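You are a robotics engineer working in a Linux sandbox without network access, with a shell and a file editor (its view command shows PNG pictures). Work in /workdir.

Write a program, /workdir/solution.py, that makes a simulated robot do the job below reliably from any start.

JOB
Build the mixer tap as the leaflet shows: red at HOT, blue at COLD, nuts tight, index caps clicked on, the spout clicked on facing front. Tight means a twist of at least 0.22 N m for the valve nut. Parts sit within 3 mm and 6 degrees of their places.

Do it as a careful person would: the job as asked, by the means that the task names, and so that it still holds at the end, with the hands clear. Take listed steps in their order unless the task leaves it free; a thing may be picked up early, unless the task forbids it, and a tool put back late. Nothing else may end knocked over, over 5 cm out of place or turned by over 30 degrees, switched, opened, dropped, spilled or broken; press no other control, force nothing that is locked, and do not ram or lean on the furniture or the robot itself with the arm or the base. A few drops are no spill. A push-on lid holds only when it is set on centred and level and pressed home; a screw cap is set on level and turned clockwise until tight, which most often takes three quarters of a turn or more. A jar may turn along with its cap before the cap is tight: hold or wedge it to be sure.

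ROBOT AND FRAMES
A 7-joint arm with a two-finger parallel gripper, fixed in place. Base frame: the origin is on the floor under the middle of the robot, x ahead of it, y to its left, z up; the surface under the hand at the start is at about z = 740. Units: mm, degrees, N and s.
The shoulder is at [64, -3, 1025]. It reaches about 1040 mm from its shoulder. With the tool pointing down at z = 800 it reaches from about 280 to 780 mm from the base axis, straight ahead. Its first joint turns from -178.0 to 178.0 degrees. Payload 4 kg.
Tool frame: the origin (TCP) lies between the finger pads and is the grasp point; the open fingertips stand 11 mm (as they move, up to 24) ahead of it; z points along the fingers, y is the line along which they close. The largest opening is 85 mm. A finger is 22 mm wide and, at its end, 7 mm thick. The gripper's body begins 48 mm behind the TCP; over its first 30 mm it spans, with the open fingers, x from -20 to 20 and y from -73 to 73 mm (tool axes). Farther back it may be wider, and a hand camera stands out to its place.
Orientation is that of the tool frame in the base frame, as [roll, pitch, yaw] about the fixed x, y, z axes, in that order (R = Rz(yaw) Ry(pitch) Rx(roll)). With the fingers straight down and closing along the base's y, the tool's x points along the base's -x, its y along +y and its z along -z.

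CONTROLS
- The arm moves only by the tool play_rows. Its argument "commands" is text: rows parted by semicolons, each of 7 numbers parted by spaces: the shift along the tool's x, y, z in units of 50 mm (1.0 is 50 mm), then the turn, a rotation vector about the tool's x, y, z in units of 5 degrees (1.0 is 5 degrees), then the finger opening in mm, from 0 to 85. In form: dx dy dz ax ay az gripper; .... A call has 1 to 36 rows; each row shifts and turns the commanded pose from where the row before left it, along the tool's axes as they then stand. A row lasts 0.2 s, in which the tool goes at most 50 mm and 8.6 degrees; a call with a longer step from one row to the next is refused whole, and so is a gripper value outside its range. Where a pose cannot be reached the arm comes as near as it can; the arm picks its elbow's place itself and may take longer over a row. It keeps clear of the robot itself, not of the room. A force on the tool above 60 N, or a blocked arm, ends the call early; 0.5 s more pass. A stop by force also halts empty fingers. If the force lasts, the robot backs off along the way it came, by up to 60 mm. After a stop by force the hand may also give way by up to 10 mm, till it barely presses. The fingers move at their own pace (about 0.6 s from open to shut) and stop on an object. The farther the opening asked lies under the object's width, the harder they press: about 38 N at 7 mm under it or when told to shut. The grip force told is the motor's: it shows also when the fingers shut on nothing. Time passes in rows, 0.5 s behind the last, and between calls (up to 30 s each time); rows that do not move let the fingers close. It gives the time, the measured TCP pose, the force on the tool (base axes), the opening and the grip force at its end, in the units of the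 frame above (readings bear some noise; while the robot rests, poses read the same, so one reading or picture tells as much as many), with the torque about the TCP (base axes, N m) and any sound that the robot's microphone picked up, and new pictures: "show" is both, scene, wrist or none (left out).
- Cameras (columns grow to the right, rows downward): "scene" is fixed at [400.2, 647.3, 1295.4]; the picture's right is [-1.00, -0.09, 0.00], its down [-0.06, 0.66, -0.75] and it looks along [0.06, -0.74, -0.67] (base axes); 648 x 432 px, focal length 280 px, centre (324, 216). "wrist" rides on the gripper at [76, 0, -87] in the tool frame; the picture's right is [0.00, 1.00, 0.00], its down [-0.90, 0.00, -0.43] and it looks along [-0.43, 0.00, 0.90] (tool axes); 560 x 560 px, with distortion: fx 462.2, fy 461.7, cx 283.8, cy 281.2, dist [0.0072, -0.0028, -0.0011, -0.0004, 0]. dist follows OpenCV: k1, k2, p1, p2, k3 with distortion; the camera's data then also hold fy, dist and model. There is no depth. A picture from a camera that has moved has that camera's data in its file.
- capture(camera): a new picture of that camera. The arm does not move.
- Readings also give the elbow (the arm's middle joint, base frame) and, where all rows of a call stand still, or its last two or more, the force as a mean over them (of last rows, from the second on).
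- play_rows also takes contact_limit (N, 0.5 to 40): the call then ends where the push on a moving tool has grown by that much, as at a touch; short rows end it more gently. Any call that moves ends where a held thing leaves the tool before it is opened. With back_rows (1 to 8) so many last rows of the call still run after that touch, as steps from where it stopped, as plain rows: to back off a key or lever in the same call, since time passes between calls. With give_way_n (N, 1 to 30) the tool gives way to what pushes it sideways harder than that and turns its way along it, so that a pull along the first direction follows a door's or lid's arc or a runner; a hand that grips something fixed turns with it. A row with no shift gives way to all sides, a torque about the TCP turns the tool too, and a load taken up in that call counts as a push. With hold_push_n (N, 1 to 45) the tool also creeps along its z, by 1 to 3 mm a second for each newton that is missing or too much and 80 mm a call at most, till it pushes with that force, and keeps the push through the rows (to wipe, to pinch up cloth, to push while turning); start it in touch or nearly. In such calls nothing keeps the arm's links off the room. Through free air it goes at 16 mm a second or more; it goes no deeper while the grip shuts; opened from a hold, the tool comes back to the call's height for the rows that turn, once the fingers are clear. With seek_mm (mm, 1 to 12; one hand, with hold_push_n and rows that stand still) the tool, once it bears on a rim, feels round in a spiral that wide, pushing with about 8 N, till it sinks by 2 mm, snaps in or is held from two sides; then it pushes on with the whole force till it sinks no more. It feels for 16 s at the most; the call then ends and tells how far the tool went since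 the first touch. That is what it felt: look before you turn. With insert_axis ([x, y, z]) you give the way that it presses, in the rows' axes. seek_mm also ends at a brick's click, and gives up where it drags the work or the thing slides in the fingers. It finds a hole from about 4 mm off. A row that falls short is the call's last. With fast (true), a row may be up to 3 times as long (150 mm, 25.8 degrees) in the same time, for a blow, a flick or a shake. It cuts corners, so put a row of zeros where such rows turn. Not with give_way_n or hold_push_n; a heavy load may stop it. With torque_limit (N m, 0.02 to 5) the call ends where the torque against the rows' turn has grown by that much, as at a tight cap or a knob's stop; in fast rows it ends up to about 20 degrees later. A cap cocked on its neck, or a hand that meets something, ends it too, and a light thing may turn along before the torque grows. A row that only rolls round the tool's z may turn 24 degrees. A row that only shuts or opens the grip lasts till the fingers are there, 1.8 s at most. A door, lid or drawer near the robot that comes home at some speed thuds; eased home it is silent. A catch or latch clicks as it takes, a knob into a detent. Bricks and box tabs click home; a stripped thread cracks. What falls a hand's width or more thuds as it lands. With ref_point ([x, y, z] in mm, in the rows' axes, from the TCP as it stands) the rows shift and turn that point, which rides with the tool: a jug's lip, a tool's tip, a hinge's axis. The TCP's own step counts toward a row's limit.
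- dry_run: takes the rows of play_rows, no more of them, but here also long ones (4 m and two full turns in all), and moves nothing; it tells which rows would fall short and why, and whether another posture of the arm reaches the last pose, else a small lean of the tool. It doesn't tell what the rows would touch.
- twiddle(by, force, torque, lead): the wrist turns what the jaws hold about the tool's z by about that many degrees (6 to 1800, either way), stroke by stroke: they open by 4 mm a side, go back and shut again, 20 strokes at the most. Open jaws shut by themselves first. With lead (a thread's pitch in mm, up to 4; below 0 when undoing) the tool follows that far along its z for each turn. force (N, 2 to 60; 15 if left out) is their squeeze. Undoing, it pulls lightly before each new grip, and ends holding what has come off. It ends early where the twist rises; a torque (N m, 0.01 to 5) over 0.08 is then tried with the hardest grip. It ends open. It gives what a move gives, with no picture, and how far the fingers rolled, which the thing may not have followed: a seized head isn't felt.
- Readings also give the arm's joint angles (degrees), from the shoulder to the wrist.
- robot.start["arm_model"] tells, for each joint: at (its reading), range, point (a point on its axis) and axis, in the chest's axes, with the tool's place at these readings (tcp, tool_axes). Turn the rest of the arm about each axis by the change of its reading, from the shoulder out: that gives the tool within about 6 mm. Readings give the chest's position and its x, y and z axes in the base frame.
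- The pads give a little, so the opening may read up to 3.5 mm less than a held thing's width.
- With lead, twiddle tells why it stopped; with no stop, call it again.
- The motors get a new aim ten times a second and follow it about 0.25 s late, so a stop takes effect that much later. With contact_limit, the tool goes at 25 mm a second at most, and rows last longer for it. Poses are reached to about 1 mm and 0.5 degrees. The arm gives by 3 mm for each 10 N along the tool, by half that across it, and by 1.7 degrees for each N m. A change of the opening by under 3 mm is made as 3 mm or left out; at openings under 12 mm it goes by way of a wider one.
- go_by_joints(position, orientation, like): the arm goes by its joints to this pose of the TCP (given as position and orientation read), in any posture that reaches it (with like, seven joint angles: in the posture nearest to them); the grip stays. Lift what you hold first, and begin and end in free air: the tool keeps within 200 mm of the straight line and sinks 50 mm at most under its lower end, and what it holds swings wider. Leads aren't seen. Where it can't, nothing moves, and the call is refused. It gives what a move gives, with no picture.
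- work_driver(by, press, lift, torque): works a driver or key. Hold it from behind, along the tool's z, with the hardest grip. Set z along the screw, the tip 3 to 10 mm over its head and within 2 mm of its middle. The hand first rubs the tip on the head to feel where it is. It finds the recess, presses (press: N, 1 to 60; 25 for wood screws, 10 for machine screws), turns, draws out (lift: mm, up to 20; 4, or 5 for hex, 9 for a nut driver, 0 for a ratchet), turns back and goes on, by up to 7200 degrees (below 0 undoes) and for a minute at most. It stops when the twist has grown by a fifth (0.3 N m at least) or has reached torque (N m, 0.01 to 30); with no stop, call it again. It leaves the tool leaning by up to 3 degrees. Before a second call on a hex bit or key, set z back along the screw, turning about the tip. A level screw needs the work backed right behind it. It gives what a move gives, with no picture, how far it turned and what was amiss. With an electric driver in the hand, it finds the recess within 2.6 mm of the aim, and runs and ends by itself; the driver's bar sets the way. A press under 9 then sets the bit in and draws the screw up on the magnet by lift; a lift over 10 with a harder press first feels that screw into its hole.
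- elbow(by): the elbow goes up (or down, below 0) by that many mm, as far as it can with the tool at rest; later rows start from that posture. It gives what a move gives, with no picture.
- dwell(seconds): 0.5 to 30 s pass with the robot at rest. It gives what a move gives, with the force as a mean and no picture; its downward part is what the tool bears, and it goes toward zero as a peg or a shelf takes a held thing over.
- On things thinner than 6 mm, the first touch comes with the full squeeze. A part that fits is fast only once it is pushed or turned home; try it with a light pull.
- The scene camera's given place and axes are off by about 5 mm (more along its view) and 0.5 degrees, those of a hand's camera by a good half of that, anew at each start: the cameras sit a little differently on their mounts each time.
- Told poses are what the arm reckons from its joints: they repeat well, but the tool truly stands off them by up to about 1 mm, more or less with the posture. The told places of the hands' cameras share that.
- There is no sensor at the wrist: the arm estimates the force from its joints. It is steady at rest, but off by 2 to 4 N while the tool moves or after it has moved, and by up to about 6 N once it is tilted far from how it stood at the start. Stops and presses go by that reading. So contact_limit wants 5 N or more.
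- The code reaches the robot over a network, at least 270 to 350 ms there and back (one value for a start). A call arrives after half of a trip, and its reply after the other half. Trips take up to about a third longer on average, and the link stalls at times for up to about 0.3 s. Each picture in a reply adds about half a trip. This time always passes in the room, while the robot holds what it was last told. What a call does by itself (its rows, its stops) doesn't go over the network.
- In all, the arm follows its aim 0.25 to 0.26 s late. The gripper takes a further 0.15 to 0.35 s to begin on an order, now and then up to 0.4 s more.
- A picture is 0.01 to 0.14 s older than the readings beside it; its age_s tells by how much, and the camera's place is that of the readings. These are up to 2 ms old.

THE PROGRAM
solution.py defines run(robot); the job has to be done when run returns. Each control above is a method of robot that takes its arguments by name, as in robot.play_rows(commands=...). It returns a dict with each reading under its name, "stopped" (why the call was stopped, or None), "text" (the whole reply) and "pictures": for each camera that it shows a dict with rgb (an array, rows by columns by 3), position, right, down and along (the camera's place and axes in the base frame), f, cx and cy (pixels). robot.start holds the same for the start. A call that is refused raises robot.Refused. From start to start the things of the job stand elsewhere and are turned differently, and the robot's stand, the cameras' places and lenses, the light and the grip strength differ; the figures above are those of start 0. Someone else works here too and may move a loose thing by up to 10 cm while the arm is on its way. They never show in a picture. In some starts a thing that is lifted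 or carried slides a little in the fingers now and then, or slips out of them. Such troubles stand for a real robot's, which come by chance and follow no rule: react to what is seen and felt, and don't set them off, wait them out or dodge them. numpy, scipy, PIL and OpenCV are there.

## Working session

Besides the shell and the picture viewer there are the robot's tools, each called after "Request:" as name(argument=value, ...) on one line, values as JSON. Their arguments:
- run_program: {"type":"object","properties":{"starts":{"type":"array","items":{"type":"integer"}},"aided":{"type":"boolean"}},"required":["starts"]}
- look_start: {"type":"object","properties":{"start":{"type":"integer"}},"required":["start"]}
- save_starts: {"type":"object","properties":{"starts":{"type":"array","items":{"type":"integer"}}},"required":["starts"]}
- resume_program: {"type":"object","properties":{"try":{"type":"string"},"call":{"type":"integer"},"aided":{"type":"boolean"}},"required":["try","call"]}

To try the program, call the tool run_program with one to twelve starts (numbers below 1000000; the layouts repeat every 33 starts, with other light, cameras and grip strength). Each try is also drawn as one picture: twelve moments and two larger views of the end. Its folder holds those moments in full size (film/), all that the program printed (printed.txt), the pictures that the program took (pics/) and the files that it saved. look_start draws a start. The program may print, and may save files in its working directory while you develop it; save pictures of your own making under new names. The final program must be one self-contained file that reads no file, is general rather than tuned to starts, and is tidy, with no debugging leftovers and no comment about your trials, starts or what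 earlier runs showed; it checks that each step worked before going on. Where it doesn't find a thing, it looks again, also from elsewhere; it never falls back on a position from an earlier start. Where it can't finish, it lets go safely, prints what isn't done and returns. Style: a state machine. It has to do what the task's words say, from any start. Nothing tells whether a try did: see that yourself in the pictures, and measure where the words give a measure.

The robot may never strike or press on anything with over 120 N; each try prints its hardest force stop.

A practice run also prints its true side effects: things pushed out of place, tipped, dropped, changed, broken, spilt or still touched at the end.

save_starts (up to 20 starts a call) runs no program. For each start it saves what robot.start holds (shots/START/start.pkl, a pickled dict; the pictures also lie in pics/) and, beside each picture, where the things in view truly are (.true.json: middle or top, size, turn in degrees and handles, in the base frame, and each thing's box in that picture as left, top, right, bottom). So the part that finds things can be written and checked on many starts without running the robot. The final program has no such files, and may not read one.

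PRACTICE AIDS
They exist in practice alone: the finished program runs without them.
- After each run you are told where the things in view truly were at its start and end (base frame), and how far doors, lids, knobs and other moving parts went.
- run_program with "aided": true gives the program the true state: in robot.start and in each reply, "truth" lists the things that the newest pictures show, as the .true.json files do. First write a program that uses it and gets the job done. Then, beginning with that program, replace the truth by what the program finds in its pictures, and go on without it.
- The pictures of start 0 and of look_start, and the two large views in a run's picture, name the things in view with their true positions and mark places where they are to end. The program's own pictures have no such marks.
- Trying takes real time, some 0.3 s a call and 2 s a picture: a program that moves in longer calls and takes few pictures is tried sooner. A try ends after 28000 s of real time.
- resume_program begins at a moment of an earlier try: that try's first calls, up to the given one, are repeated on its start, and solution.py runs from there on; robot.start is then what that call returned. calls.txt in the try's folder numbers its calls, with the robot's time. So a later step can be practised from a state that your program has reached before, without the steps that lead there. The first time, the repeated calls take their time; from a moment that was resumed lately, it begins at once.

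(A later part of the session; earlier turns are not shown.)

```bash
cd /workdir && ls src dev && cat dev/build.sh && wc -l src/*.py && ls runs | tail -5
```

```text
dev:
build.sh
calcases.pkl
calcases.py
close.pkl
collect.py
collect2.py
data.py
ed.py
excases.pkl
excases.py
exp_drop.py
fall.pkl
fall.py
handles.pkl
hooks.py
inject.py
lib.py
lib0.py
lib1.py
m1.py
mont.py
nutexp.py
pr.sh
probe.py
rec.sh
s2.sh
sheet.py
shots.py
smallcases.pkl
spoutcases.pkl
spoutcases.py
spoutfits0.pkl
spoutfits1.pkl
sum.sh
t1.py
t10.py
t11.py
t12.py
t13.py
t14.py
t15.py
t16.py
t17.py
t18.py
t19.py
t2.py
t20.py
t21.py
t22.py
t23.py
t24.py
t25.py
t26.py
t27.py
t28.py
t29.py
t3.py
t30.py
t31.py
t32.py
t33.py
t34.py
t35.py
t36.py
t37.py
t38.py
t39.py
t4.py
t40.py
t41.py
t42.py
t43.py
t44.py
t45.py
t46.py
t47.py
t48.py
t5.py
t6.py
t7.py
t8.py
t9.py
t_all.py
t_cal.py
t_det.py
t_dim.py
t_find.py
t_hard.py
t_hard2.py
t_hard3.py
t_plan.py
t_rec.py
t_sp.py
vis0.py

src:
10_head.py
20_parts.py
30_arm.py
40_eye.py
45_find.py
46_outline.py
48_world.py
50_plan.py
60_job.py
#!/bin/bash
cd /workdir
case "$1" in final) cat src/[1-6]*.py > solution.py;; inject) cat src/[1-6]*.py dev/hooks.py dev/inject.py > solution.py;; *) cat src/[1-6]*.py dev/hooks.py > solution.py;; esac
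python -m py_compile solution.py; wc -l solution.py
    82 src/10_head.py
   131 src/20_parts.py
   225 src/30_arm.py
   197 src/40_eye.py
   134 src/45_find.py
   278 src/46_outline.py
    97 src/48_world.py
   355 src/50_plan.py
   594 src/60_job.py
  2093 total
049_start312
049_start313
049_start316
049_start332
049_start338
```

```bash
cd /workdir && cat src/60_job.py
```

```text
# ---------------------------------------------------------------- the job

TOUCH = 10.0            # N at which a part that is being fitted has met something
BUMP = 14.0             # N at which the moving hand has met something
MOST_PUSH = 32.0        # N on a part that has to click
MOST_TORQUE = 1.0       # N m on a part that is being aimed
MOST_TWIST = 6.0        # degrees by which a handle or the spout may stand askew
MOST_SETBACKS = 20      # in one step
SURVEY_HEIGHT = 450.0
# The spots that are photographed, in the plate's frame, and the slant of the view; glare spoils any one view.
SURVEY = ([(-130, y, 0) for y in (330, 110, -110, -330)] + [(150, y, 0) for y in (-330, -110, 110, 330)]
          + [(110, y, 24) for y in (240, 0, -240)] + [(-130, y, -21) for y in (-240, 0, 240)]
          + [(x, y, 10) for y in (600, -600) for x in (-160, 60)])
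# Poses from which the camera is calibrated on the tap: x, y, height, heading and lean in the plate's frame.
CALIBRATION_POSES = [(-60, 0, 190, 0, 40), (0, 0, 210, 0, 0), (0, 0, 210, 95, 0), (0, 90, 160, 90, 0),
                     (0, 0, 210, -95, 0), (0, -90, 160, -90, 0)]


class Job:
    """The state machine. Each state is a method that returns the next state, or None at the end."""

    def __init__(self, robot):
        self.robot = robot
        self.hand, self.arm, self.world = Hand(robot), Kinematics(robot.start), World()
        self.planner = Planner(self.arm, self.world)
        self.mount = np.zeros(6)
        self.outlooks = []      # the poses from which the bench is surveyed
        self.views = []         # what they showed at first
        self.suspects = []      # where a lost part may be, and how it seems to lie
        self.todo = list(STEPS)
        self.setbacks = 0
        self.part = None        # the part of the present step, where it last stood
        self.access = None      # the hand's way to it
        self.hold = None        # how it sits in the hand, while it does
        self.turned = False     # whether it has been tightened or aimed since it was fitted
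        self.next_check = None  # the state that checks it, once it is on the tap

    @property
    def kind(self):
        return self.todo[0][0]

    @property
    def station(self):
        return self.todo[0][1]

    def run(self):
        state = self.seek_tap
        while state:
            try:
                state = state()
            except (Dropped, Trouble, ValueError, ArithmeticError, self.robot.Refused) as problem:
                state = self.setback(problem)
        for kind, station in self.todo:
            print(f"Not done: {kind.name} ({station})")

    def count_setback(self, problem):
        print(f"{self.kind.name} ({self.station}): {problem}" if self.todo else problem)
        self.setbacks += 1

    def setback(self, problem):
        """Chooses the state in which to go on after something went wrong."""
        self.count_setback(problem)
        self.suspects = []
        if isinstance(problem, Dropped) and self.hold:
            over_its_place = apart(self.foot(), self.world.station(self.station)) < 12
            self.hold = None
            if over_its_place:
                self.count_in()
        if self.setbacks > MOST_SETBACKS + 3:
            return self.let_go
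        return self.set_down if self.hold else self.withdraw

    def count_in(self):
        self.part = self.world.seated(self.kind, self.station)
        if self.kind is SPOUT:
            self.part.yaw = self.access.heading - self.access.hold.spin
        self.world.fitted.append(self.part)
        self.turned, self.next_check = False, self.check_spout if self.kind is SPOUT else self.check

    # ------------------------------------------------------------ moving and looking

    def guarded(self, pose, step=10.0, rest=1):
        if self.hand.move(pose, step, rest, contact_limit=BUMP) or apart3(self.hand.pose, pose) > 5:
            raise Trouble("the hand was stopped on its way")

    def within_reach(self, pose):
        return self.arm.eased(pose) or pose

    def retreat(self, pose, step=10.0):
        self.hand.move(self.within_reach(pose), step, 2)

    def close_on(self, width, tolerance=2.5):
        self.hand.grip(0)
        if abs(self.hand.gap - width) > tolerance:
            raise Trouble(f"the fingers closed to {self.hand.gap:.0f} mm, not on it")

    def travel(self, goal):
        """Goes to a pose over whatever stands on the bench. Once risen, it plans anew from how the joints stand."""
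        hand = self.hand
        if goal is None or not self.planner.reaches(goal):
            raise Trouble("the place is out of reach")
        if apart3(hand.aim, goal) < 3 and angle_between(hand.aim, goal) < 2:
            return
        spheres = np.vstack([hand_spheres(hand.gap)] + ([self.hold.spheres()] if self.hold else []))
        straight = bool(self.hold) and self.hold.kind is SPOUT
        while True:
            across, joints = self.planner.route(hand.aim, hand.joints, goal, spheres, straight)
            if apart3(across[0], hand.aim) < 0.5:
                break
            self.guarded(across[0])
        stopped = hand.play(across[1:]) if joints is None else hand.swing(across, joints)
        if stopped:
            if stopped != OUT_OF_REACH:
                self.planner.floor = max(across[0][0][2], across[-1][0][2]) + 90
            raise Trouble("the arm was stopped on its way")
        if apart3(hand.aim, goal) > 0.5:
            self.guarded(goal, rest=2)

    def look(self, pose=None):
        if pose is not None:
            self.travel(pose)
        picture = self.robot.capture(camera="wrist")["pictures"]["wrist"]
        return View(picture, self.hand.pose, self.hand.gap, self.mount)

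    def look_down(self, spots, height=SURVEY_HEIGHT, slant=0.0):
        """Views of these spots on the bench, as far as the arm reaches."""
        self.hand.grip(85)
        poses = [self.planner.view(spot, height, slant) for spot in spots]
        return [self.look(pose) for pose in poses if pose]

    def look_closely(self, part):
        """Unhindered views of a part from up to four sides; along its axis where it lies on its side."""
        planner, middle = self.planner, part.spots.mean(0)
        blocks = self.world.blocks(without=Thing(part.foot, 0, part.kind))
        facing = self.arm.azimuth(middle)
        first = bearing(part.axes[:, 2]) if 30 < part.tilt < 150 else facing + 40
        distance = 400 if part.kind is SPOUT else 260
        poses = []
        for heading in sorted(first + np.arange(0, 360, 90), key=lambda heading: wrap(heading - facing)):
            tries = [planner.view(middle, distance + back, slant, heading + aside)
                     for back, slant in ((0, 27), (60, 12)) for aside in (0, 30, -30)]
            poses += [pose for pose in tries if pose and planner.sees(pose, middle, blocks)][:1]
        poses += [planner.view(middle, distance + 80, slant) for slant in (30, 15, 0)[len(poses):]]
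        self.hand.grip(85)
        return [self.look(pose) for pose in poses if pose]

    def seek_stand(self):
        """Looks along the back of the tap till the spout shows on its stand."""
        world = self.world
        for y in (-60, 60, -180, 180):
            views = self.look_down([world.tap.point([125, y, 0])], 420, 20)
            stand = views and find_stand(views, world.tap)
            if stand:
                world.stand, world.loose = stand, [stand]
                return
        raise Trouble("the spout's stand was not found")

    def look_at_stand(self):
        """The spout, if it is on its stand."""
        stand = self.world.stand
        views = self.look_down([stand.point([0, ARCH, 0])], 420, 20)
        return views and spout_on_stand(views, stand)

    def reach_for(self, part):
        """Chooses the upright hand's way to a part on the tap, and returns the poses on it."""
        self.access = self.planner.access(Hold.planned(part.kind, 0), part)
        if not self.access:
            raise Trouble("there is no room for the hand above it")
        return self.planner.ends(self.access, part.place)

    def foot(self):
        """Where the held part's foot is."""
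        position, rotation = self.hand.pose
        return position + rotation @ self.hold.foot

    # ------------------------------------------------------------ states: getting to know the bench

    def seek_tap(self):
        """Sweeps over the bench, first towards the robot's front, till two sockets show the tap's labels."""
        start, sockets = self.arm.azimuth(self.robot.start["position"]), []
        for radius, swing in itertools.product((560, 700, 630), (0, -20, -40, -60, -80, -100, 20, 40, 60, 80)):
            spot = self.arm.shoulder + about_z(start + swing * np.copysign(1, start)) @ [radius, 0, 0]
            for view in self.look_down([at_height(spot, BENCH)], 480, 18):
                for socket in find_sockets(view):
                    for tap in [plate_between(socket, other) for other in sockets
                                if abs(apart(socket, other) - 2 * SOCKET_Y) < 8]:
                        for side in [hot_side(closer, tap) for closer in self.look_down([tap.place], 480, 18)]:
                            if side:
                                self.world.tap, self.world.hot_side = tap, side
                                return self.survey
                    sockets.append(socket)
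        print("The tap was not found.")
        return None

    def survey(self):
        """Photographs the bench round the tap and finds the tall things in the arm's way."""
        world = self.world
        self.outlooks = [pose for x, y, slant in SURVEY
                         if (pose := self.planner.view(world.tap.point([x, y, 0]), SURVEY_HEIGHT, slant))]
        self.views = [self.look(pose) for pose in self.outlooks]
        world.leaflet = find_leaflet(self.views, world.tap)
        self.seek_stand()
        return self.calibrate

    def calibrate(self):
        """Measures the tap and the camera's mount from all round, and with that mount all the rest."""
        world = self.world
        poses = [(world.tap.point(pose[:3]), attitude(world.tap.yaw + pose[3], pose[4])) for pose in CALIBRATION_POSES]
        views = [self.look(pose) for pose in poses if self.planner.reaches(pose)]
        mount, tap, share = fit_camera(views + self.views[1:3], world.tap)
        if share < 0.5:
            raise Trouble("the tap does not match its pictures")
        self.mount, world.tap = mount, tap
        for view in self.views:
            view.remount(mount)
        world.leaflet = world.leaflet and fit_leaflet(self.views, world.leaflet)
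        self.seek_stand()
        world.take_stock(self.views)
        world.upright = [part.place for part in world.loose]
        return self.choose

    # ------------------------------------------------------------ states: one part

    def choose(self):
        """Chooses the part for the present step and its grip: one that is clearly seen and on the station's side."""
        world = self.world
        side = (world.station(self.station) - world.tap.place) / SOCKET_Y
        parts = [part for part in world.loose if part.kind is self.kind]
        ways = [(access.cost - 300 * min(part.score, 0.6) - 0.15 * side @ part.place, access, part) for part in parts
                if world.trusts(part) and (access := self.planner.grasp(part, self.station))]
        if ways:
            _, self.access, self.part = min(ways, key=lambda way: way[0])
            return self.approach
        self.suspects = [Fallen.like(part) for part in parts]
        return self.examine if parts else self.search

    def approach(self):
        """Goes to the part and measures its place from close by."""
        part = self.part
        on_stand = self.look_at_stand() if self.kind is SPOUT else None
        self.hand.grip(open_for(self.kind))
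        view = self.look(self.planner.ends(self.access, part.place)[0])
        seen = on_stand if self.kind is SPOUT else find_again(view, part)
        if not seen:
            raise Trouble("it is not where it was seen")
        part.place, part.yaw = seen.place, seen.yaw
        self.world.notice(view, 150)
        self.access.heading = min(self.planner.headings(self.access.hold, part),
                                  key=lambda heading: abs(wrap(heading - self.access.heading)))
        return self.grasp

    def grasp(self):
        hand, planned = self.hand, self.access.hold
        _, gate, pose = self.planner.ends(self.access, self.part.place)
        self.planner.misses.append(pose)    # till the fingers have it
        self.guarded(self.within_reach(backed(gate, 0.6 * LOOK_BACK)))
        self.guarded(gate)
        if self.access.slide.any():
            self.guarded(pose)
        self.close_on(self.kind.width)
        self.planner.misses.pop()
        position, rotation = hand.pose
        foot = planned.foot if self.kind is HANDLE else rotation.T @ (self.part.place - position) * [1, 0, 1]
        self.hold = Hold(self.kind, planned.lean, foot)
        self.world.clear_spot(self.kind, self.part.place)
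        hand.move(gate, 6, 0)
        self.retreat(lifted(gate, 45), 8)
        return self.carry

    def carry(self):
        """Brings the part over its place on the tap."""
        self.access = self.planner.placing(self.hold, self.station)
        if not self.access:
            raise Trouble("its place is out of reach")
        self.travel(self.hold.pose(self.planner.hover(self.kind, self.station), self.access.heading))
        return self.fit

    def fit(self):
        """Lowers the part till it rests; where it sticks at the rim, the hand feels for the way in.

        The spout is only set on loosely, to be aimed before it clicks.
        """
        hand, kind = self.hand, self.kind
        hand.snapped = False
        lowest = self.world.station(self.station, kind.seat + (4 if kind is SPOUT else -10))
        bottom, _ = self.hold.pose(lowest, self.access.heading)
        for width in (5, 8, 12, None):
            hand.shift((bottom - hand.aim[0]) * UP, 2, 0, contact_limit=TOUCH)
            if hand.snapped or self.foot()[2] - BENCH < kind.entry - 4:
                return self.release
            if width:
                hand.seek(width)
        raise Trouble("it does not go on")

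    def push_home(self):
        hand = self.hand
        for _ in range(9):
            if hand.snapped or hand.force[2] > MOST_PUSH:
                break
            hand.shift(-3 * UP, 1.5)
        return hand.snapped

    def let_off(self):
        """Opens the hand on a part that has come to rest, and backs it off."""
        self.hand.unload()
        self.hand.grip(open_for(self.kind))
        self.hold = None
        self.retreat(backed(self.hand.aim, LOOK_BACK))

    def release(self):
        self.let_off()
        self.count_in()
        return self.tighten if self.kind is NUT else self.next_check

    def check(self):
        """Feels with the fingertips how high the part sits. A cap that has not clicked is pressed home."""
        hand, kind, part = self.hand, self.kind, self.part
        above, _, (_, rotation) = self.reach_for(part)
        self.travel(above)
        hand.grip(kind.straddle)
        seated = part.point([0, 0, kind.height + fingertip(kind.straddle) - NUT_TRAVEL * (kind is NUT)])
        if not hand.move((seated + 12 * UP, rotation), 10, 0, contact_limit=TOUCH):
            hand.move((seated - 14 * UP, rotation), 2, 0, contact_limit=TOUCH)
        clicked = not kind.clicks or hand.pose[0][2] > seated[2] - 2.5 and self.push_home()
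        excess = hand.pose[0][2] - seated[2]
        hand.move(above, 10)
        if abs(excess) < 2.5 and clicked:
            if kind is NUT and not self.turned:
                return self.tighten
            return self.check_handle if kind is HANDLE else self.advance
        self.count_setback(f"its top is felt {excess:+.0f} mm off its place" if clicked else "it does not click")
        if self.setbacks > MOST_SETBACKS:
            return self.finish
        if kind is NUT and 0 < excess < NUT_TRAVEL + 2:
            return self.tighten
        self.world.fitted.remove(part)
        if excess < -2.5:
            return self.search
        part.place[2] += excess
        hand.grip(open_for(kind))
        return self.grasp

    def check_handle(self):
        """Looks whether the handle's arms stand square to the plate."""
        part, self.next_check = self.part, self.check_handle
        self.hand.grip(open_for(HANDLE))
        view = self.look(self.reach_for(part)[0])
        turns = [Thing(part.place, yaw) for yaw in range(0, 90, 2)]
        part.yaw = fit_upright(arms_outline(), [view], turns, 0.5, 0.3, 1.5).yaw
        twist = self.world.twist(part)
        if abs(twist) < (MOST_TWIST if self.turned else MOST_TWIST / 2):
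            return self.advance
        if self.turned:
            self.turned = False
            raise Trouble(f"it stands {twist:+.0f} degrees askew")
        return self.aim

    def check_spout(self):
        """Looks whether the spout is on the tap and which way it faces."""
        hand, part = self.hand, self.part
        hand.grip(85)
        poses = [self.planner.view(part.point([0, ARCH, 80]), 330, 30, self.world.tap.yaw + side) for side in (-50, 50)]
        views = [self.look(pose) for pose in poses if pose] or self.look_down([part.place], 400, 20)
        seen = spout_on_tap(views, part.place)
        if not seen:
            self.world.fitted.remove(part)
            raise Trouble("it is not on the tap")
        part.yaw = seen.yaw
        if not hand.snapped:
            return self.aim
        if abs(self.world.twist(part)) < MOST_TWIST:
            return self.advance
        self.count_setback(f"it is locked {self.world.twist(part):+.0f} degrees off the front")
        return self.finish

    def aim(self):
        """Turns a handle square, or the loose spout to the front, where it is pushed down till it clicks."""
        hand, kind, part = self.hand, self.kind, self.part
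        access = self.planner.grasp(part)
        if not access:
            raise Trouble("there is no room to turn it")
        above, _, pose = self.planner.ends(access, part.place)
        hand.grip(open_for(kind))
        self.travel(above)
        self.guarded(pose)
        self.close_on(kind.width)
        twist = self.world.twist(part)
        hand.play([access.hold.pose(part.place, access.heading - share * twist)
                   for share in np.linspace(0, 1, 4 + int(abs(twist) / 3))], torque_limit=MOST_TORQUE)
        part.yaw -= twist
        if kind is SPOUT and not self.push_home():
            raise Trouble("it does not click")
        self.turned = True
        self.let_off()
        return self.next_check

    def tighten(self):
        """Turns the nut down stroke by stroke, till strokes keep ending at the tight twist.

        The torque reading is noisy, so it takes two such stops at the thread's end and three in a row before it.
        As the hand may spring back at a stop, a last slow stroke makes the nut finger tight.
        """
        hand, hold = self.hand, Hold.planned(NUT, 0)
        first, length = self.planner.nut_stroke(self.part.place)
        turned, stops = 0.0, 0

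        def pose(angle, ahead=0.0):
            sunk = min(NUT_PITCH * (turned + ahead) / 360, NUT_TRAVEL)
            return hold.pose(self.part.place - sunk * UP, first - angle)

        def stroke(step, most, **options):
            """Grips, turns, opens and turns back. Returns whether it was stopped, and how far it got."""
            self.close_on(NUT.width)
            stopped = hand.play([pose(angle, angle) for angle in range(step, most + 1, step)], **options)
            end = wrap(first - most / 2 - bearing(hand.aim[1][:, 0])) + most / 2
            hand.grip(open_for(NUT))
            hand.play([pose(angle, end) for angle in np.linspace(end, 0, int(end / 20) + 2)])
            hand.trim()
            return bool(stopped), end

        hand.grip(open_for(NUT))
        self.travel(lifted(pose(0), 60))
        self.guarded(pose(0))
        while stops < (2 if turned > NUT_THREAD else 3):
            if turned > 2500:
                raise Trouble("it does not screw down")
            at_twist, gain = stroke(15, length, torque_limit=NUT_TORQUE)
            turned += gain
            stops = at_twist + (stops if turned > NUT_THREAD or at_twist and gain < 45 else 0)
        stroke(3, 36)
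        self.turned = True
        hand.move(lifted(hand.aim, LOOK_BACK), 10)
        return self.check

    def advance(self):
        """Goes on to the next step. After the last, the handles are looked at again, as they turn at a touch."""
        if self.todo.pop(0)[0] is SPOUT:
            self.todo = [step for step in STEPS if step[0] is HANDLE]
        self.setbacks, self.turned, self.hand.snapped = 0, False, False
        if not self.todo:
            return self.finish
        self.part = self.world.fitted_at(self.kind, self.station)
        return self.check_handle if self.part else self.choose

    # ------------------------------------------------------------ states: a part that has moved or fallen

    def search(self):
        """Photographs the bench again and lists what has changed there and may be the part."""
        world = self.world
        world.loose = [part for part in world.loose if part.kind is not SPOUT or self.kind is not SPOUT]
        if self.kind is SPOUT and self.look_at_stand():
            world.loose.append(world.stand)
            world.upright.append(world.stand.place)
            return self.choose
        self.hand.grip(85)
        views = [self.look(pose) for pose in self.outlooks]
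        spots = world.tap.point([(x, y, 0) for x, y, _ in SURVEY[:8]]) + about_z(100 * self.setbacks) @ [45, 0, 0]
        world.take_stock(views + (self.look_down(spots) if self.setbacks % 3 == 2 else []))
        grid = world.tap.point([[(x, y, 10) for x in range(-400, 421, 3)] for y in range(-860, 861, 3)])
        poses = []
        for place in find_changes(views, self.views, grid)[:6]:
            seeing = [view for view in views if view.sample(view.clear, view.project(place))]
            nearest = sorted(seeing, key=lambda view: apart(view.position, place))[:3]
            poses += [find_pose(self.kind, nearest, place, world.ground)] if nearest else []
        least = 0.03 - 0.01 * self.setbacks     # the longer it takes, the fainter the likeness that gets a closer look
        self.suspects = sorted((pose for pose in poses if pose.score > least), key=lambda pose: -pose.score)[:3]
        self.suspects += [Fallen.like(part) for part in world.loose if part.kind is self.kind]
        return self.examine

    def examine(self):
        """Looks closely at where the part may be, to learn whether it is there and how it lies."""
        world, kind = self.world, self.kind
        if not self.suspects:
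            raise Trouble("it is nowhere to be seen")
        guess = self.suspects.pop(0)
        views = self.look_closely(guess)
        part = views and find_pose(kind, views, guess.waist, world.ground, [(guess.foot, guess.axes)])
        if not part or part.score < max(0.04 - 0.003 * self.setbacks, 0.005):
            world.loose = [other for other in world.loose
                           if other.kind is not kind or apart(other.place, guess.foot) > 6]
            return self.examine
        if kind is RING and part.tilt > 90:
            part = part.flipped()
        world.clear_spot(kind, part.spots)
        standing = Thing(at_height(part.foot, BENCH), bearing(part.axes[:, 0]), kind, 1.0)
        if part.tilt < 6 and part.foot[2] < BENCH + 5 and self.planner.grasp(standing, self.station):
            world.loose.append(standing)
            world.upright.append(standing.place)
            return self.choose
        self.count_setback(f"it cannot be fitted from where it lies, at a tilt of {part.tilt:.0f} degrees")
        self.part = part
        return self.pick_up

    def pick_up(self):
        """Grips a fallen part at a lean from which it can be turned towards upright."""
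        hand, kind = self.hand, self.kind
        grip = self.planner.pick(self.part)
        if not grip:
            return self.drag
        strokes, hold, pose = grip
        self.planner.misses.append(pose)    # till the fingers have it
        hand.grip(kind.girth + 14)
        self.travel(self.within_reach(backed(pose, LOOK_BACK)))
        self.guarded(self.within_reach(backed(pose, 0.5 * LOOK_BACK)))
        if hand.move(pose, 5, 1, contact_limit=TOUCH):
            if apart3(hand.pose, pose) > 5:
                raise Trouble("the hand met something")
            hand.unload()
        self.close_on(kind.girth, 4)
        self.planner.misses.pop()
        position, rotation = hand.pose
        self.hold = hold
        hold.foot[::2] = (rotation.T @ (self.part.foot - position))[::2]
        self.retreat(lifted(hand.aim, 45), 6)
        return self.carry if kind is SPOUT and not strokes else self.set_down

    def drag(self):
        """Draws a part out of a tight spot: nipped end to end, or under the shut fingertips."""
        hand, way = self.hand, self.planner.drag(self.part)
        if not way:
            raise Trouble("the fingers cannot get at it")
        opening, pose, shift = way
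        hand.grip(opening)
        self.travel(backed(pose, 50))
        self.guarded(backed(pose, 12))
        if opening:
            self.guarded(pose, 4)
            hand.grip(0)
        else:
            if not hand.move(lifted(pose, 4), 2, 0, contact_limit=TOUCH):
                hand.shift(-16 * UP, 2, 0, contact_limit=TOUCH)
            hand.move((hand.pose[0] - 2 * UP, pose[1]), 2)
        hand.shift(shift, 4, contact_limit=BUMP)
        hand.grip(opening)
        hand.move(backed(hand.aim, 50), 10)
        self.part.foot = self.part.foot + shift
        self.suspects = [self.part]
        return self.withdraw

    def set_down(self):
        """Sets the held part on a free place, as nearly upright as the hand can, or back on the spout's stand."""
        hand, hold, stand = self.hand, self.hold, self.world.stand
        if self.part is stand:
            self.suspects, pose = [], hold.pose(stand.place, stand.yaw)
        else:
            rest, pose = self.planner.site(hold, self.foot(), self.station)
            self.suspects = [rest]
        self.travel(lifted(pose, 45))
        hand.move(lifted(pose, -8), 2, 0, contact_limit=TOUCH)
        hand.unload()
        return self.withdraw

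    # ------------------------------------------------------------ states: setbacks and the end

    def withdraw(self):
        """Opens the hand and backs it off, to try the step anew or to give up."""
        hand = self.hand
        hand.grip(hand.gap + 14 * bool(hand.opening == 0))
        self.hold = None
        if hand.pose[0][2] < BENCH + 200:
            self.retreat(backed(hand.aim, 50))
        elif hand.pose[0][2] > BENCH + 290 and apart(hand.pose[0], self.arm.shoulder) < HANDY - 100:
            hand.shift(about_z(self.arm.azimuth(hand.pose[0])) @ [50, 0, 0])
        if self.setbacks > MOST_SETBACKS or not self.todo:
            return self.finish
        if not self.world.upright and not self.world.fitted:
            return self.survey if self.world.tap else self.seek_tap
        if any(part is self.part for part in self.world.fitted):
            return self.next_check
        return self.examine if self.suspects else self.search

    def let_go(self):
        """The last resort: lowers whatever the hand holds till it touches, opens and rises."""
        hand = self.hand
        try:
            if self.hold:
                hand.move((at_height(hand.aim[0], BENCH), hand.aim[1]), 4, 0, contact_limit=TOUCH)
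            hand.grip(hand.gap + 14)
            hand.move(backed(hand.aim, LOOK_BACK), 10, contact_limit=BUMP)
        except (Dropped, self.robot.Refused) as problem:
            print(problem)
        return None

    def finish(self):
        """Leaves the hand well clear of the tap."""
        if self.world.tap:
            self.travel(self.planner.view(self.world.tap.place, SURVEY_HEIGHT, 15))
        return None


def run(robot):
    Job(robot).run()
```

```bash
cd /workdir && cat src/10_head.py src/20_parts.py src/30_arm.py
```

```text
"""Builds the mixer tap in the leaflet's order.

The hand camera finds the tap's plate, is calibrated on it and then finds every part.
A state machine takes the parts one by one through find, grasp, carry, fit and check.
Units are mm, degrees, N and N m; poses are (position, rotation matrix) in the base frame.
"""
import itertools
from dataclasses import dataclass

import cv2
import numpy as np
from scipy.optimize import least_squares
from scipy.spatial.transform import Rotation

BENCH = 740.0
UP = np.array([0.0, 0.0, 1.0])


# ---------------------------------------------------------------- geometry

def wrap(angle, period=360.0):
    return (angle + period / 2) % period - period / 2


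def turn(vector):
    """Rotation matrix of a rotation vector in degrees."""
    return cv2.Rodrigues(np.radians(np.asarray(vector, float)))[0]


def turn_vector(matrix):
    return Rotation.from_matrix(matrix).as_rotvec(degrees=True)


def about_z(angle):
    return turn([0, 0, angle])


def about_x(angle):
    return turn([angle, 0, 0])


def about_y(angle):
    return turn([0, angle, 0])


def bearing(vector):
    return float(np.degrees(np.arctan2(vector[1], vector[0])))


def unit(vector):
    return vector / np.linalg.norm(vector, axis=-1, keepdims=True)


def at_height(point, z):
    return np.array([point[0], point[1], z], float)


def apart(a, b):
    """Level distance between two points."""
    return float(np.hypot(a[0] - b[0], a[1] - b[1]))


def apart3(a, b):
    """Distance between the positions of two poses."""
    return float(np.linalg.norm(a[0] - b[0]))


def angle_between(a, b):
    """Angle between the rotations of two poses."""
    return float(np.linalg.norm(turn_vector(a[1].T @ b[1])))


def attitude(heading, lean=0.0):
    """Fingers down and the camera towards `heading`; the fingertips lean that way too."""
    return about_z(heading) @ about_y(-lean) @ np.diag([1.0, -1.0, -1.0])


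def line(start, end, step, angle_step=6.0):
    """Poses from one pose (left out) straight to another, in steps no longer than given."""
    shift, spin = end[0] - start[0], turn_vector(start[1].T @ end[1])
    n = int(np.ceil(max(np.linalg.norm(shift) / step, np.linalg.norm(spin) / angle_step, 1)))
    return [(start[0] + shift * k / n, start[1] @ turn(spin * k / n)) for k in range(1, n + 1)]


# ---------------------------------------------------------------- the tap and its parts

@dataclass(frozen=True)
class Kind:
    """A kind of part. Heights count from its foot, those of its place on the tap from the bench."""
    name: str
    shape: tuple    # (radius, top) of the upright cylinders that enclose it
    rims: tuple     # (height, radius) of the level circles that show from above
    width: float    # gap of the fingers on it
    tips: float     # height of the fingertips on it
    entry: float    # height of its foot where it would stick if it were off centre
    seat: float     # height of its foot where it comes to rest
    straddle: float  # gap at which the fingertips land on its top once it is fitted
    colour: str = ""

    @property
    def height(self):
        return max(top for _, top in self.shape)

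    @property
    def waist(self):
        """The height at which it is gripped when it has fallen."""
        return RISER - 9 if self.name == "spout" else self.shape[0][1] / 2

    @property
    def girth(self):
        """The gap of the fingers on it when it has fallen."""
        return self.width if self.name == "spout" else 2 * self.shape[0][0] - 0.5

    @property
    def slack(self):
        """How far it can slide down in the fingers and still be held."""
        return min(self.height - self.tips - 5, 28)

    @property
    def clicks(self):
        return self.name.endswith(("cap", "spout"))

    def level_rims(self, foot=0.0):
        return [(0, 0, foot + height, radius) for height, radius in self.rims]


RED_VALVE, BLUE_VALVE = (Kind(f"{colour} valve", ((11.2, 20), (5, 62)), ((20, 11), (61.5, 4.4)),
                              10, 28, 74, 54, 0, colour) for colour in ("red", "blue"))
NUT = Kind("valve nut", ((20.6, 16),), ((16, 20.5), (16, 5.2)), 40.3, 3, 103, 68, 18)
SHROUD = Kind("valve shroud", ((25.2, 26),), ((26, 24.9), (26, 5.5)), 49, 8, 92, 60, 18)
HANDLE = Kind("cross handle", ((29, 21),), ((21, 11.4), (21, 5.3)), 33, 5, 116, 86, 16)
RED_CAP, BLUE_CAP = (Kind(f"{colour} index cap", ((9.5, 14),), ((13, 8.5),), 18.9, 3, 116, 107.3, 0, colour)
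                     for colour in ("red", "blue"))
RING = Kind("bearing ring", ((17.6, 9),), ((9, 17.6), (8.5, 10.8)), 34.6, 2, 110, 68, 26)
COLLAR = Kind("spout collar", ((22, 14),), ((14, 21.8), (14, 11)), 43.8, 3, 110, 68, 28)
SPOUT = Kind("spout", ((14.5, 34), (10, 99)), (), 19.6, 70, 110, 82, 0)

STEPS = [(RED_VALVE, "hot"), (BLUE_VALVE, "cold"), (NUT, "hot"), (NUT, "cold"),
         (SHROUD, "hot"), (SHROUD, "cold"), (HANDLE, "hot"), (HANDLE, "cold"),
         (RED_CAP, "hot"), (BLUE_CAP, "cold"), (RING, "middle"), (COLLAR, "middle"), (SPOUT, "middle")]
SMALL_KINDS = [RED_VALVE, BLUE_VALVE, NUT, SHROUD, HANDLE, RED_CAP, BLUE_CAP, RING, COLLAR]

# The body in the frame of its plate: x to the back, y to the left. Rims are (x, y, height, radius).
SOCKET_Y, PLATE_HEIGHT = 90.0, 12.0
SOCKET_RIMS = [(0, 0, 74, 16), (0, 0, 74, 12.5), (0, 0, 60, 25)]
SPIGOT_RIMS = [(0, 0, 110, 8.5), (0, 0, 68, 22)]
PLATE_SCREWS = [(x, y, 13, 4) for x in (-42, 42) for y in (-138, 138)]
BODY_RIMS = ([(0, y, h, r) for y in (-SOCKET_Y, SOCKET_Y) for _, _, h, r in SOCKET_RIMS]
             + SPIGOT_RIMS + PLATE_SCREWS)
LABEL = (-43.0, 11.0)      # x and height of the HOT and COLD labels
ARM_HEIGHT = 11.7          # of a handle's four arms
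NUT_PITCH, NUT_TRAVEL, NUT_TORQUE = 1.5, 5.0, 0.35
NUT_THREAD = 1095.0        # degrees that a nut turns from its thread's start to its end

# The spout rises from its foot and arches over along its y axis; its stand is measured from that foot.
STAND_HEIGHT, RISER, ARCH, TUBE = 12.0, 99.0, 60.4, 9.8

LEAFLET_WIDTH, LEAFLET_HEIGHT, LEAFLET_SLOPE = 420.0, 265.0, 0.45


def column(x, y, radius, top, foot=0.0):
    """Obstacles are upright blocks with round corners: x, y, radius, foot, top, half sides and yaw."""
    return x, y, radius, foot, top, 0, 0, 0


def slab(xs, ys, top):
    return np.mean(xs), np.mean(ys), 0, -20, top, np.ptp(xs) / 2, np.ptp(ys) / 2, 0


def on_arch(bend):
    """The middle of the spout's tube where it has bent by this angle."""
    return np.array([0, ARCH, RISER]) - about_x(-bend) @ [0, ARCH, 0]


def part_blocks(kind):
    """A part as blocks about its own foot; the spout's arch runs along y."""
    blocks = [column(0, 0, radius, top) for radius, top in kind.shape]
    if kind is SPOUT:
        blocks += [column(x, y, 10.5, z + 10, z - 10) for x, y, z in map(on_arch, range(10, 181, 10))]
        blocks.append(column(0, 2 * ARCH, 13, 100, 70))
    return blocks


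BODY_BLOCKS = ([slab((-55, 55), (-150, 150), PLATE_HEIGHT), slab((-13, 13), (-70, 70), 55)]
               + [column(0, y, r, top) for y in (-SOCKET_Y, SOCKET_Y) for r, top in ((25, 60), (16.5, 74))]
               + [column(0, 0, 22, 68), column(0, 0, 10.5, 110)])
STAND_BLOCKS = [slab((-25, 25), (-25, 145), 0), column(0, 0, 10, 28), column(0, 2 * ARCH, 13, 74)]
LEAFLET_LEVELS = [0, 4, 8, 13, 19, 26, 35, *range(45, int(LEAFLET_HEIGHT) + 1, 20)]
LEAFLET_BLOCKS = [slab((LEAFLET_SLOPE * foot - min(foot / 10, 5), 190), (-4 - LEAFLET_WIDTH / 2, LEAFLET_WIDTH / 2 + 4),
                       top) for foot, top in zip(LEAFLET_LEVELS, LEAFLET_LEVELS[1:])]


@dataclass(eq=False)
class Thing:
    """Where something stands: the middle of its foot and its turn about the upright."""
    place: np.ndarray
    yaw: float = 0.0
    kind: Kind = None
    score: float = 0.0

    def point(self, offset):
        return self.place + np.asarray(offset, float) @ about_z(self.yaw).T

    def local(self, point):
        return (point - self.place) @ about_z(self.yaw)

    def blocks(self, blocks):
        """Blocks in the thing's own frame, carried over to the base frame."""
        blocks = np.array(blocks, float)
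        blocks[:, :2] = self.point(blocks[:, :3] * [1, 1, 0])[:, :2]
        blocks[:, 3:5] += self.place[2]
        blocks[:, 7] += self.yaw
        return blocks


# ---------------------------------------------------------------- the arm and the hand

CAMERA_AT = np.array([76.0, 0.0, -87.0])
CAMERA_LEAN = 25.4
PAD_WIDTH = 22.0
JOINT_MARGINS = np.array([8, 8, 8, 12, 8, 6, 22])
MOST_RECLINE = 5.0      # an upper arm that leans back farther may meet the robot's body
OUT_OF_REACH = "out of reach"


def fingertip(gap):
    """How far the fingertips stand ahead of the TCP; they swing on an arc as they open."""
    return 24.4 - 57 + np.sqrt(57 ** 2 - (max(gap - 10, 0) / 2) ** 2)


def hand_spheres(gap):
    """The fingers, gripper, camera and wrist as spheres (x, y, z, radius) in the tool frame."""
    half, tip = gap / 2, fingertip(gap)
    joints = np.array([[half + 3.5, tip - 3.5, 3.5], [half + 6.5, tip - 11, 6.5], [half + 7, tip - 34, 7],
                       [half + 18, tip - 48, 11], [max(54, half + 19), -71, 12], [25, -90, 14]])
    links = np.vstack([np.linspace(a, b, 3, endpoint=False) for a, b in zip(joints, joints[1:])])
    spheres = [(edge * (12 - r if z > tip - 20 else 7.5), side * y, z, r)
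               for y, z, r in links for side in (-1, 1) for edge in (-1, 1)]
    spheres += [(0, y, -68, 21) for y in (-20, 0, 20)]
    spheres += [(0, 0, z, 39.5) for z in range(-118, -240, -18)] + [(0, 0, z, 48) for z in (-265, -290, -315)]
    spheres += [(80, 0, -97, 19), (52, 0, -110, 11), (-40, 0, -93, 17), (-40, 0, -107, 17)]
    spheres += [(56, y, -147, 17) for y in (-31, -10, 10, 31)]
    return np.array(spheres, float)


class Kinematics:
    """The arm as a shoulder, an elbow and a wrist: enough to judge reach and to choose postures."""

    def __init__(self, start):
        model = start["arm_model"]
        axes, origin = np.array(start["chest axes"]), np.array(start["chest position"])
        points = np.array(model["point"] + [model["tcp"]]) @ axes + origin
        self.shoulder = at_height(points[0], points[1][2])
        self.upper, self.fore, self.hand = (np.linalg.norm(points[b] - points[a])
                                            for a, b in ((1, 3), (3, 5), (5, 7)))
        self.range = np.array(model["range"])

    def azimuth(self, point):
        return bearing(np.asarray(point)[:2] - self.shoulder[:2])

    def joints(self, pose, near=None):
        """Joint angles with the elbow up, or None where the pose is not comfortably reached.

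        The wrist has two ways to any pose; with `near`, it keeps to the way of those angles if it can.
        """
        wrist = pose[0] - self.hand * pose[1][:, 2] - self.shoulder
        span = np.linalg.norm(wrist)
        bend = (span ** 2 - self.upper ** 2 - self.fore ** 2) / (2 * self.upper * self.fore)
        if abs(bend) >= 1:
            return None
        q4 = np.arccos(bend)
        q2 = np.arccos(wrist[2] / span) - np.arctan2(self.fore * np.sin(q4), self.upper + self.fore * bend)
        q1, q2, q4 = bearing(wrist), np.degrees(q2), np.degrees(q4)
        m = (about_z(q1) @ about_y(q2 + q4)).T @ pose[1] @ about_z(180)
        q5 = -wrap(bearing(m[:, 2]), 180)
        m = about_z(q5) @ m
        q6 = np.degrees(np.arctan2(m[0, 2], m[2, 2]))
        q7 = -bearing((about_y(-q6) @ m)[:, 0])
        q = np.array([q1, q2, 0.0, q4, q5, q6, q7])
        if q2 < -MOST_RECLINE or np.any(np.minimum(q - self.range[:, 0], self.range[:, 1] - q) < JOINT_MARGINS):
            return None
        flipped = np.array([*q[:4], wrap(q5 + 180), -q6, wrap(q7 + 180)])
        if near is not None and abs(flipped[4] - near[4]) < 90 and np.all(np.abs(flipped) < self.range[:, 1] - 3):
            return flipped
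        return q

    def pose(self, q):
        upper = about_z(q[0]) @ about_y(q[1])
        fore = upper @ about_z(-q[2]) @ about_y(q[3])
        tool = fore @ about_z(-q[4]) @ about_y(q[5]) @ about_z(180 - q[6])
        return self.shoulder + self.upper * upper[:, 2] + self.fore * fore[:, 2] + self.hand * tool[:, 2], tool

    def swing(self, start, q0, end, q1):
        """The poses passed when the joints go evenly from one posture to another."""
        off0, off1 = start[0] - self.pose(q0)[0], end[0] - self.pose(q1)[0]
        n = int(max(np.abs(q1 - q0).max() / 6, np.linalg.norm(end[0] - start[0]) / 12, 2))
        poses = []
        for t in np.linspace(0, 1, n + 1):
            position, rotation = self.pose(q0 + t * (q1 - q0))
            poses.append((position + (1 - t) * off0 + t * off1, rotation))
        return poses

    def eased(self, pose):
        """The pose, leaning outwards, inwards or down as far as the reach demands; None if that does not help."""
        outwards = about_z(self.azimuth(pose[0])) @ [0, -1 if apart(pose[0], self.shoulder) > 450 else 1, 0]
        down = np.cross(UP, pose[1][:, 2])
        for lean, axis in itertools.product(range(0, 41, 2), (outwards, down)):
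            candidate = pose[0], turn(lean * axis) @ pose[1]
            if self.joints(candidate) is not None:
                return candidate
        return None


def clearance(poses, spheres, blocks):
    """Least gap, up to 40 mm, between spheres that ride on the tool and upright blocks."""
    centres = np.concatenate([spheres[:, :3] @ r.T + p for p, r in poses])
    radii = np.tile(spheres[:, 3], len(poses))
    low = centres[:, 2] - radii < blocks[:, 4].max() + 40
    centres, radii = centres[low], radii[low]
    if not len(centres):
        return 40.0
    margin = blocks[:, 2:3] + np.hypot(blocks[:, 5:6], blocks[:, 6:7]) + 90
    near = np.all((blocks[:, :2] > centres[:, :2].min(0) - margin)
                  & (blocks[:, :2] < centres[:, :2].max(0) + margin), axis=1)
    x, y, radius, foot, top, half_x, half_y, yaw = blocks[near].T
    offset = (centres[:, 0:1] - x + 1j * (centres[:, 1:2] - y)) * np.exp(-1j * np.radians(yaw))
    level = np.hypot(np.maximum(np.abs(offset.real) - half_x, 0), np.maximum(np.abs(offset.imag) - half_y, 0))
    upright = np.maximum(centres[:, 2:3] - top, foot - centres[:, 2:3])
    gaps = np.hypot(np.maximum(level - radius, 0), np.maximum(upright, 0)) - radii[:, None]
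    return float(gaps.min(initial=40.0))


class Dropped(Exception):
    """The held part has left the fingers."""


class Trouble(Exception):
    """A step did not go as planned; the message says how."""


class Hand:
    """Moves the robot. Rows are relative, so it keeps track of the commanded pose."""

    def __init__(self, robot):
        self.robot = robot
        self.reading = robot.start
        self.aim = self.pose
        self.opening = 85.0
        self.snapped = False

    @property
    def pose(self):
        rotation = Rotation.from_euler("xyz", self.reading["orientation"], degrees=True)
        return np.array(self.reading["position"], float), rotation.as_matrix()

    @property
    def joints(self):
        return np.array(self.reading["joint angles"], float)

    @property
    def gap(self):
        return self.reading["finger_gap"]

    @property
    def force(self):
        return np.array(self.reading.get("mean force", self.reading["ft_force"]), float)

    def take(self, reply):
        """Notes a reply and returns why the call stopped, if it did."""
        self.reading = reply
        self.snapped |= any(word in reply["text"].partition("heard")[2] for word in ("snap", "click"))
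        stopped = reply["stopped"] or (OUT_OF_REACH if OUT_OF_REACH in reply["text"] else None)
        if stopped:
            self.aim = self.pose
            if "left the tool" in stopped:
                raise Dropped("it slipped out of the fingers")
        return stopped

    def play(self, poses, **options):
        """Goes through the poses, one a row. Returns why it stopped early, or None."""
        for first in range(0, len(poses), 36):
            path, rows = [self.aim] + poses[first:first + 36], []
            for (p, r), (position, rotation) in zip(path, path[1:]):
                row = [*(r.T @ (position - p) / 50), *(turn_vector(r.T @ rotation) / 5), self.opening]
                rows.append(" ".join(f"{value:.5f}" for value in row))
            reply = self.robot.play_rows(commands=";".join(rows), **options)
            self.aim = path[-1]
            stopped = self.take(reply)
            if stopped and "on the row's line" in stopped:
                self.aim = min((pose for a, b in zip(path, path[1:]) for pose in line(a, b, 0.2)),
                               key=lambda pose: np.linalg.norm(pose[0] - self.pose[0]))
            if stopped:
                return stopped
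        return None

    def move(self, pose, step=20.0, rest=1, **options):
        return self.play(line(self.aim, pose, step) + [pose] * rest, **options)

    def shift(self, offset, step=20.0, rest=1, **options):
        return self.move((self.aim[0] + offset, self.aim[1]), step, rest, **options)

    def grip(self, opening):
        self.opening = float(np.clip(opening, 0, 85))
        self.play([self.aim] * 2)

    def trim(self):
        """After a move through free air: makes up for any drift of the commanded pose."""
        if apart3(self.aim, self.pose) > 1.6:
            goal, self.aim = self.aim, self.pose
            self.move(goal, 6)

    def unload(self):
        """Takes the push off what the hand rests on."""
        self.shift((self.pose[0] - self.aim[0]) * UP, 4)

    def seek(self, width):
        """Feels round on a rim till the held part sinks."""
        down = -self.aim[1].T @ UP
        self.play([self.aim] * 2, hold_push_n=10, seek_mm=width, insert_axis=down.tolist())
        self.aim = self.pose

    def swing(self, poses, joints):
        """Goes by the joints along these poses; in halves where they bow out too far for one call."""
        points = np.array([position for position, _ in poses])
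        chord = np.linspace(points[0], points[-1], len(points))
        if len(poses) > 4 and (np.linalg.norm(points - chord, axis=1).max() > 140
                               or points[:, 2].min() < chord[:, 2].min() - 35):
            half = len(poses) // 2
            middle = self.joints + (joints - self.joints) * half / (len(poses) - 1)
            return self.swing(poses[:half + 1], middle) or self.swing(poses[half:], joints)
        angles = Rotation.from_matrix(poses[-1][1]).as_euler("xyz", degrees=True)
        try:
            reply = self.robot.go_by_joints(position=points[-1].tolist(), orientation=angles.tolist(),
                                            like=joints.tolist())
        except self.robot.Refused:
            return self.play([pose for a, b in zip(poses, poses[1:]) for pose in line(a, b, 30)] + poses[-1:])
        self.aim = poses[-1]
        return self.take(reply)
```

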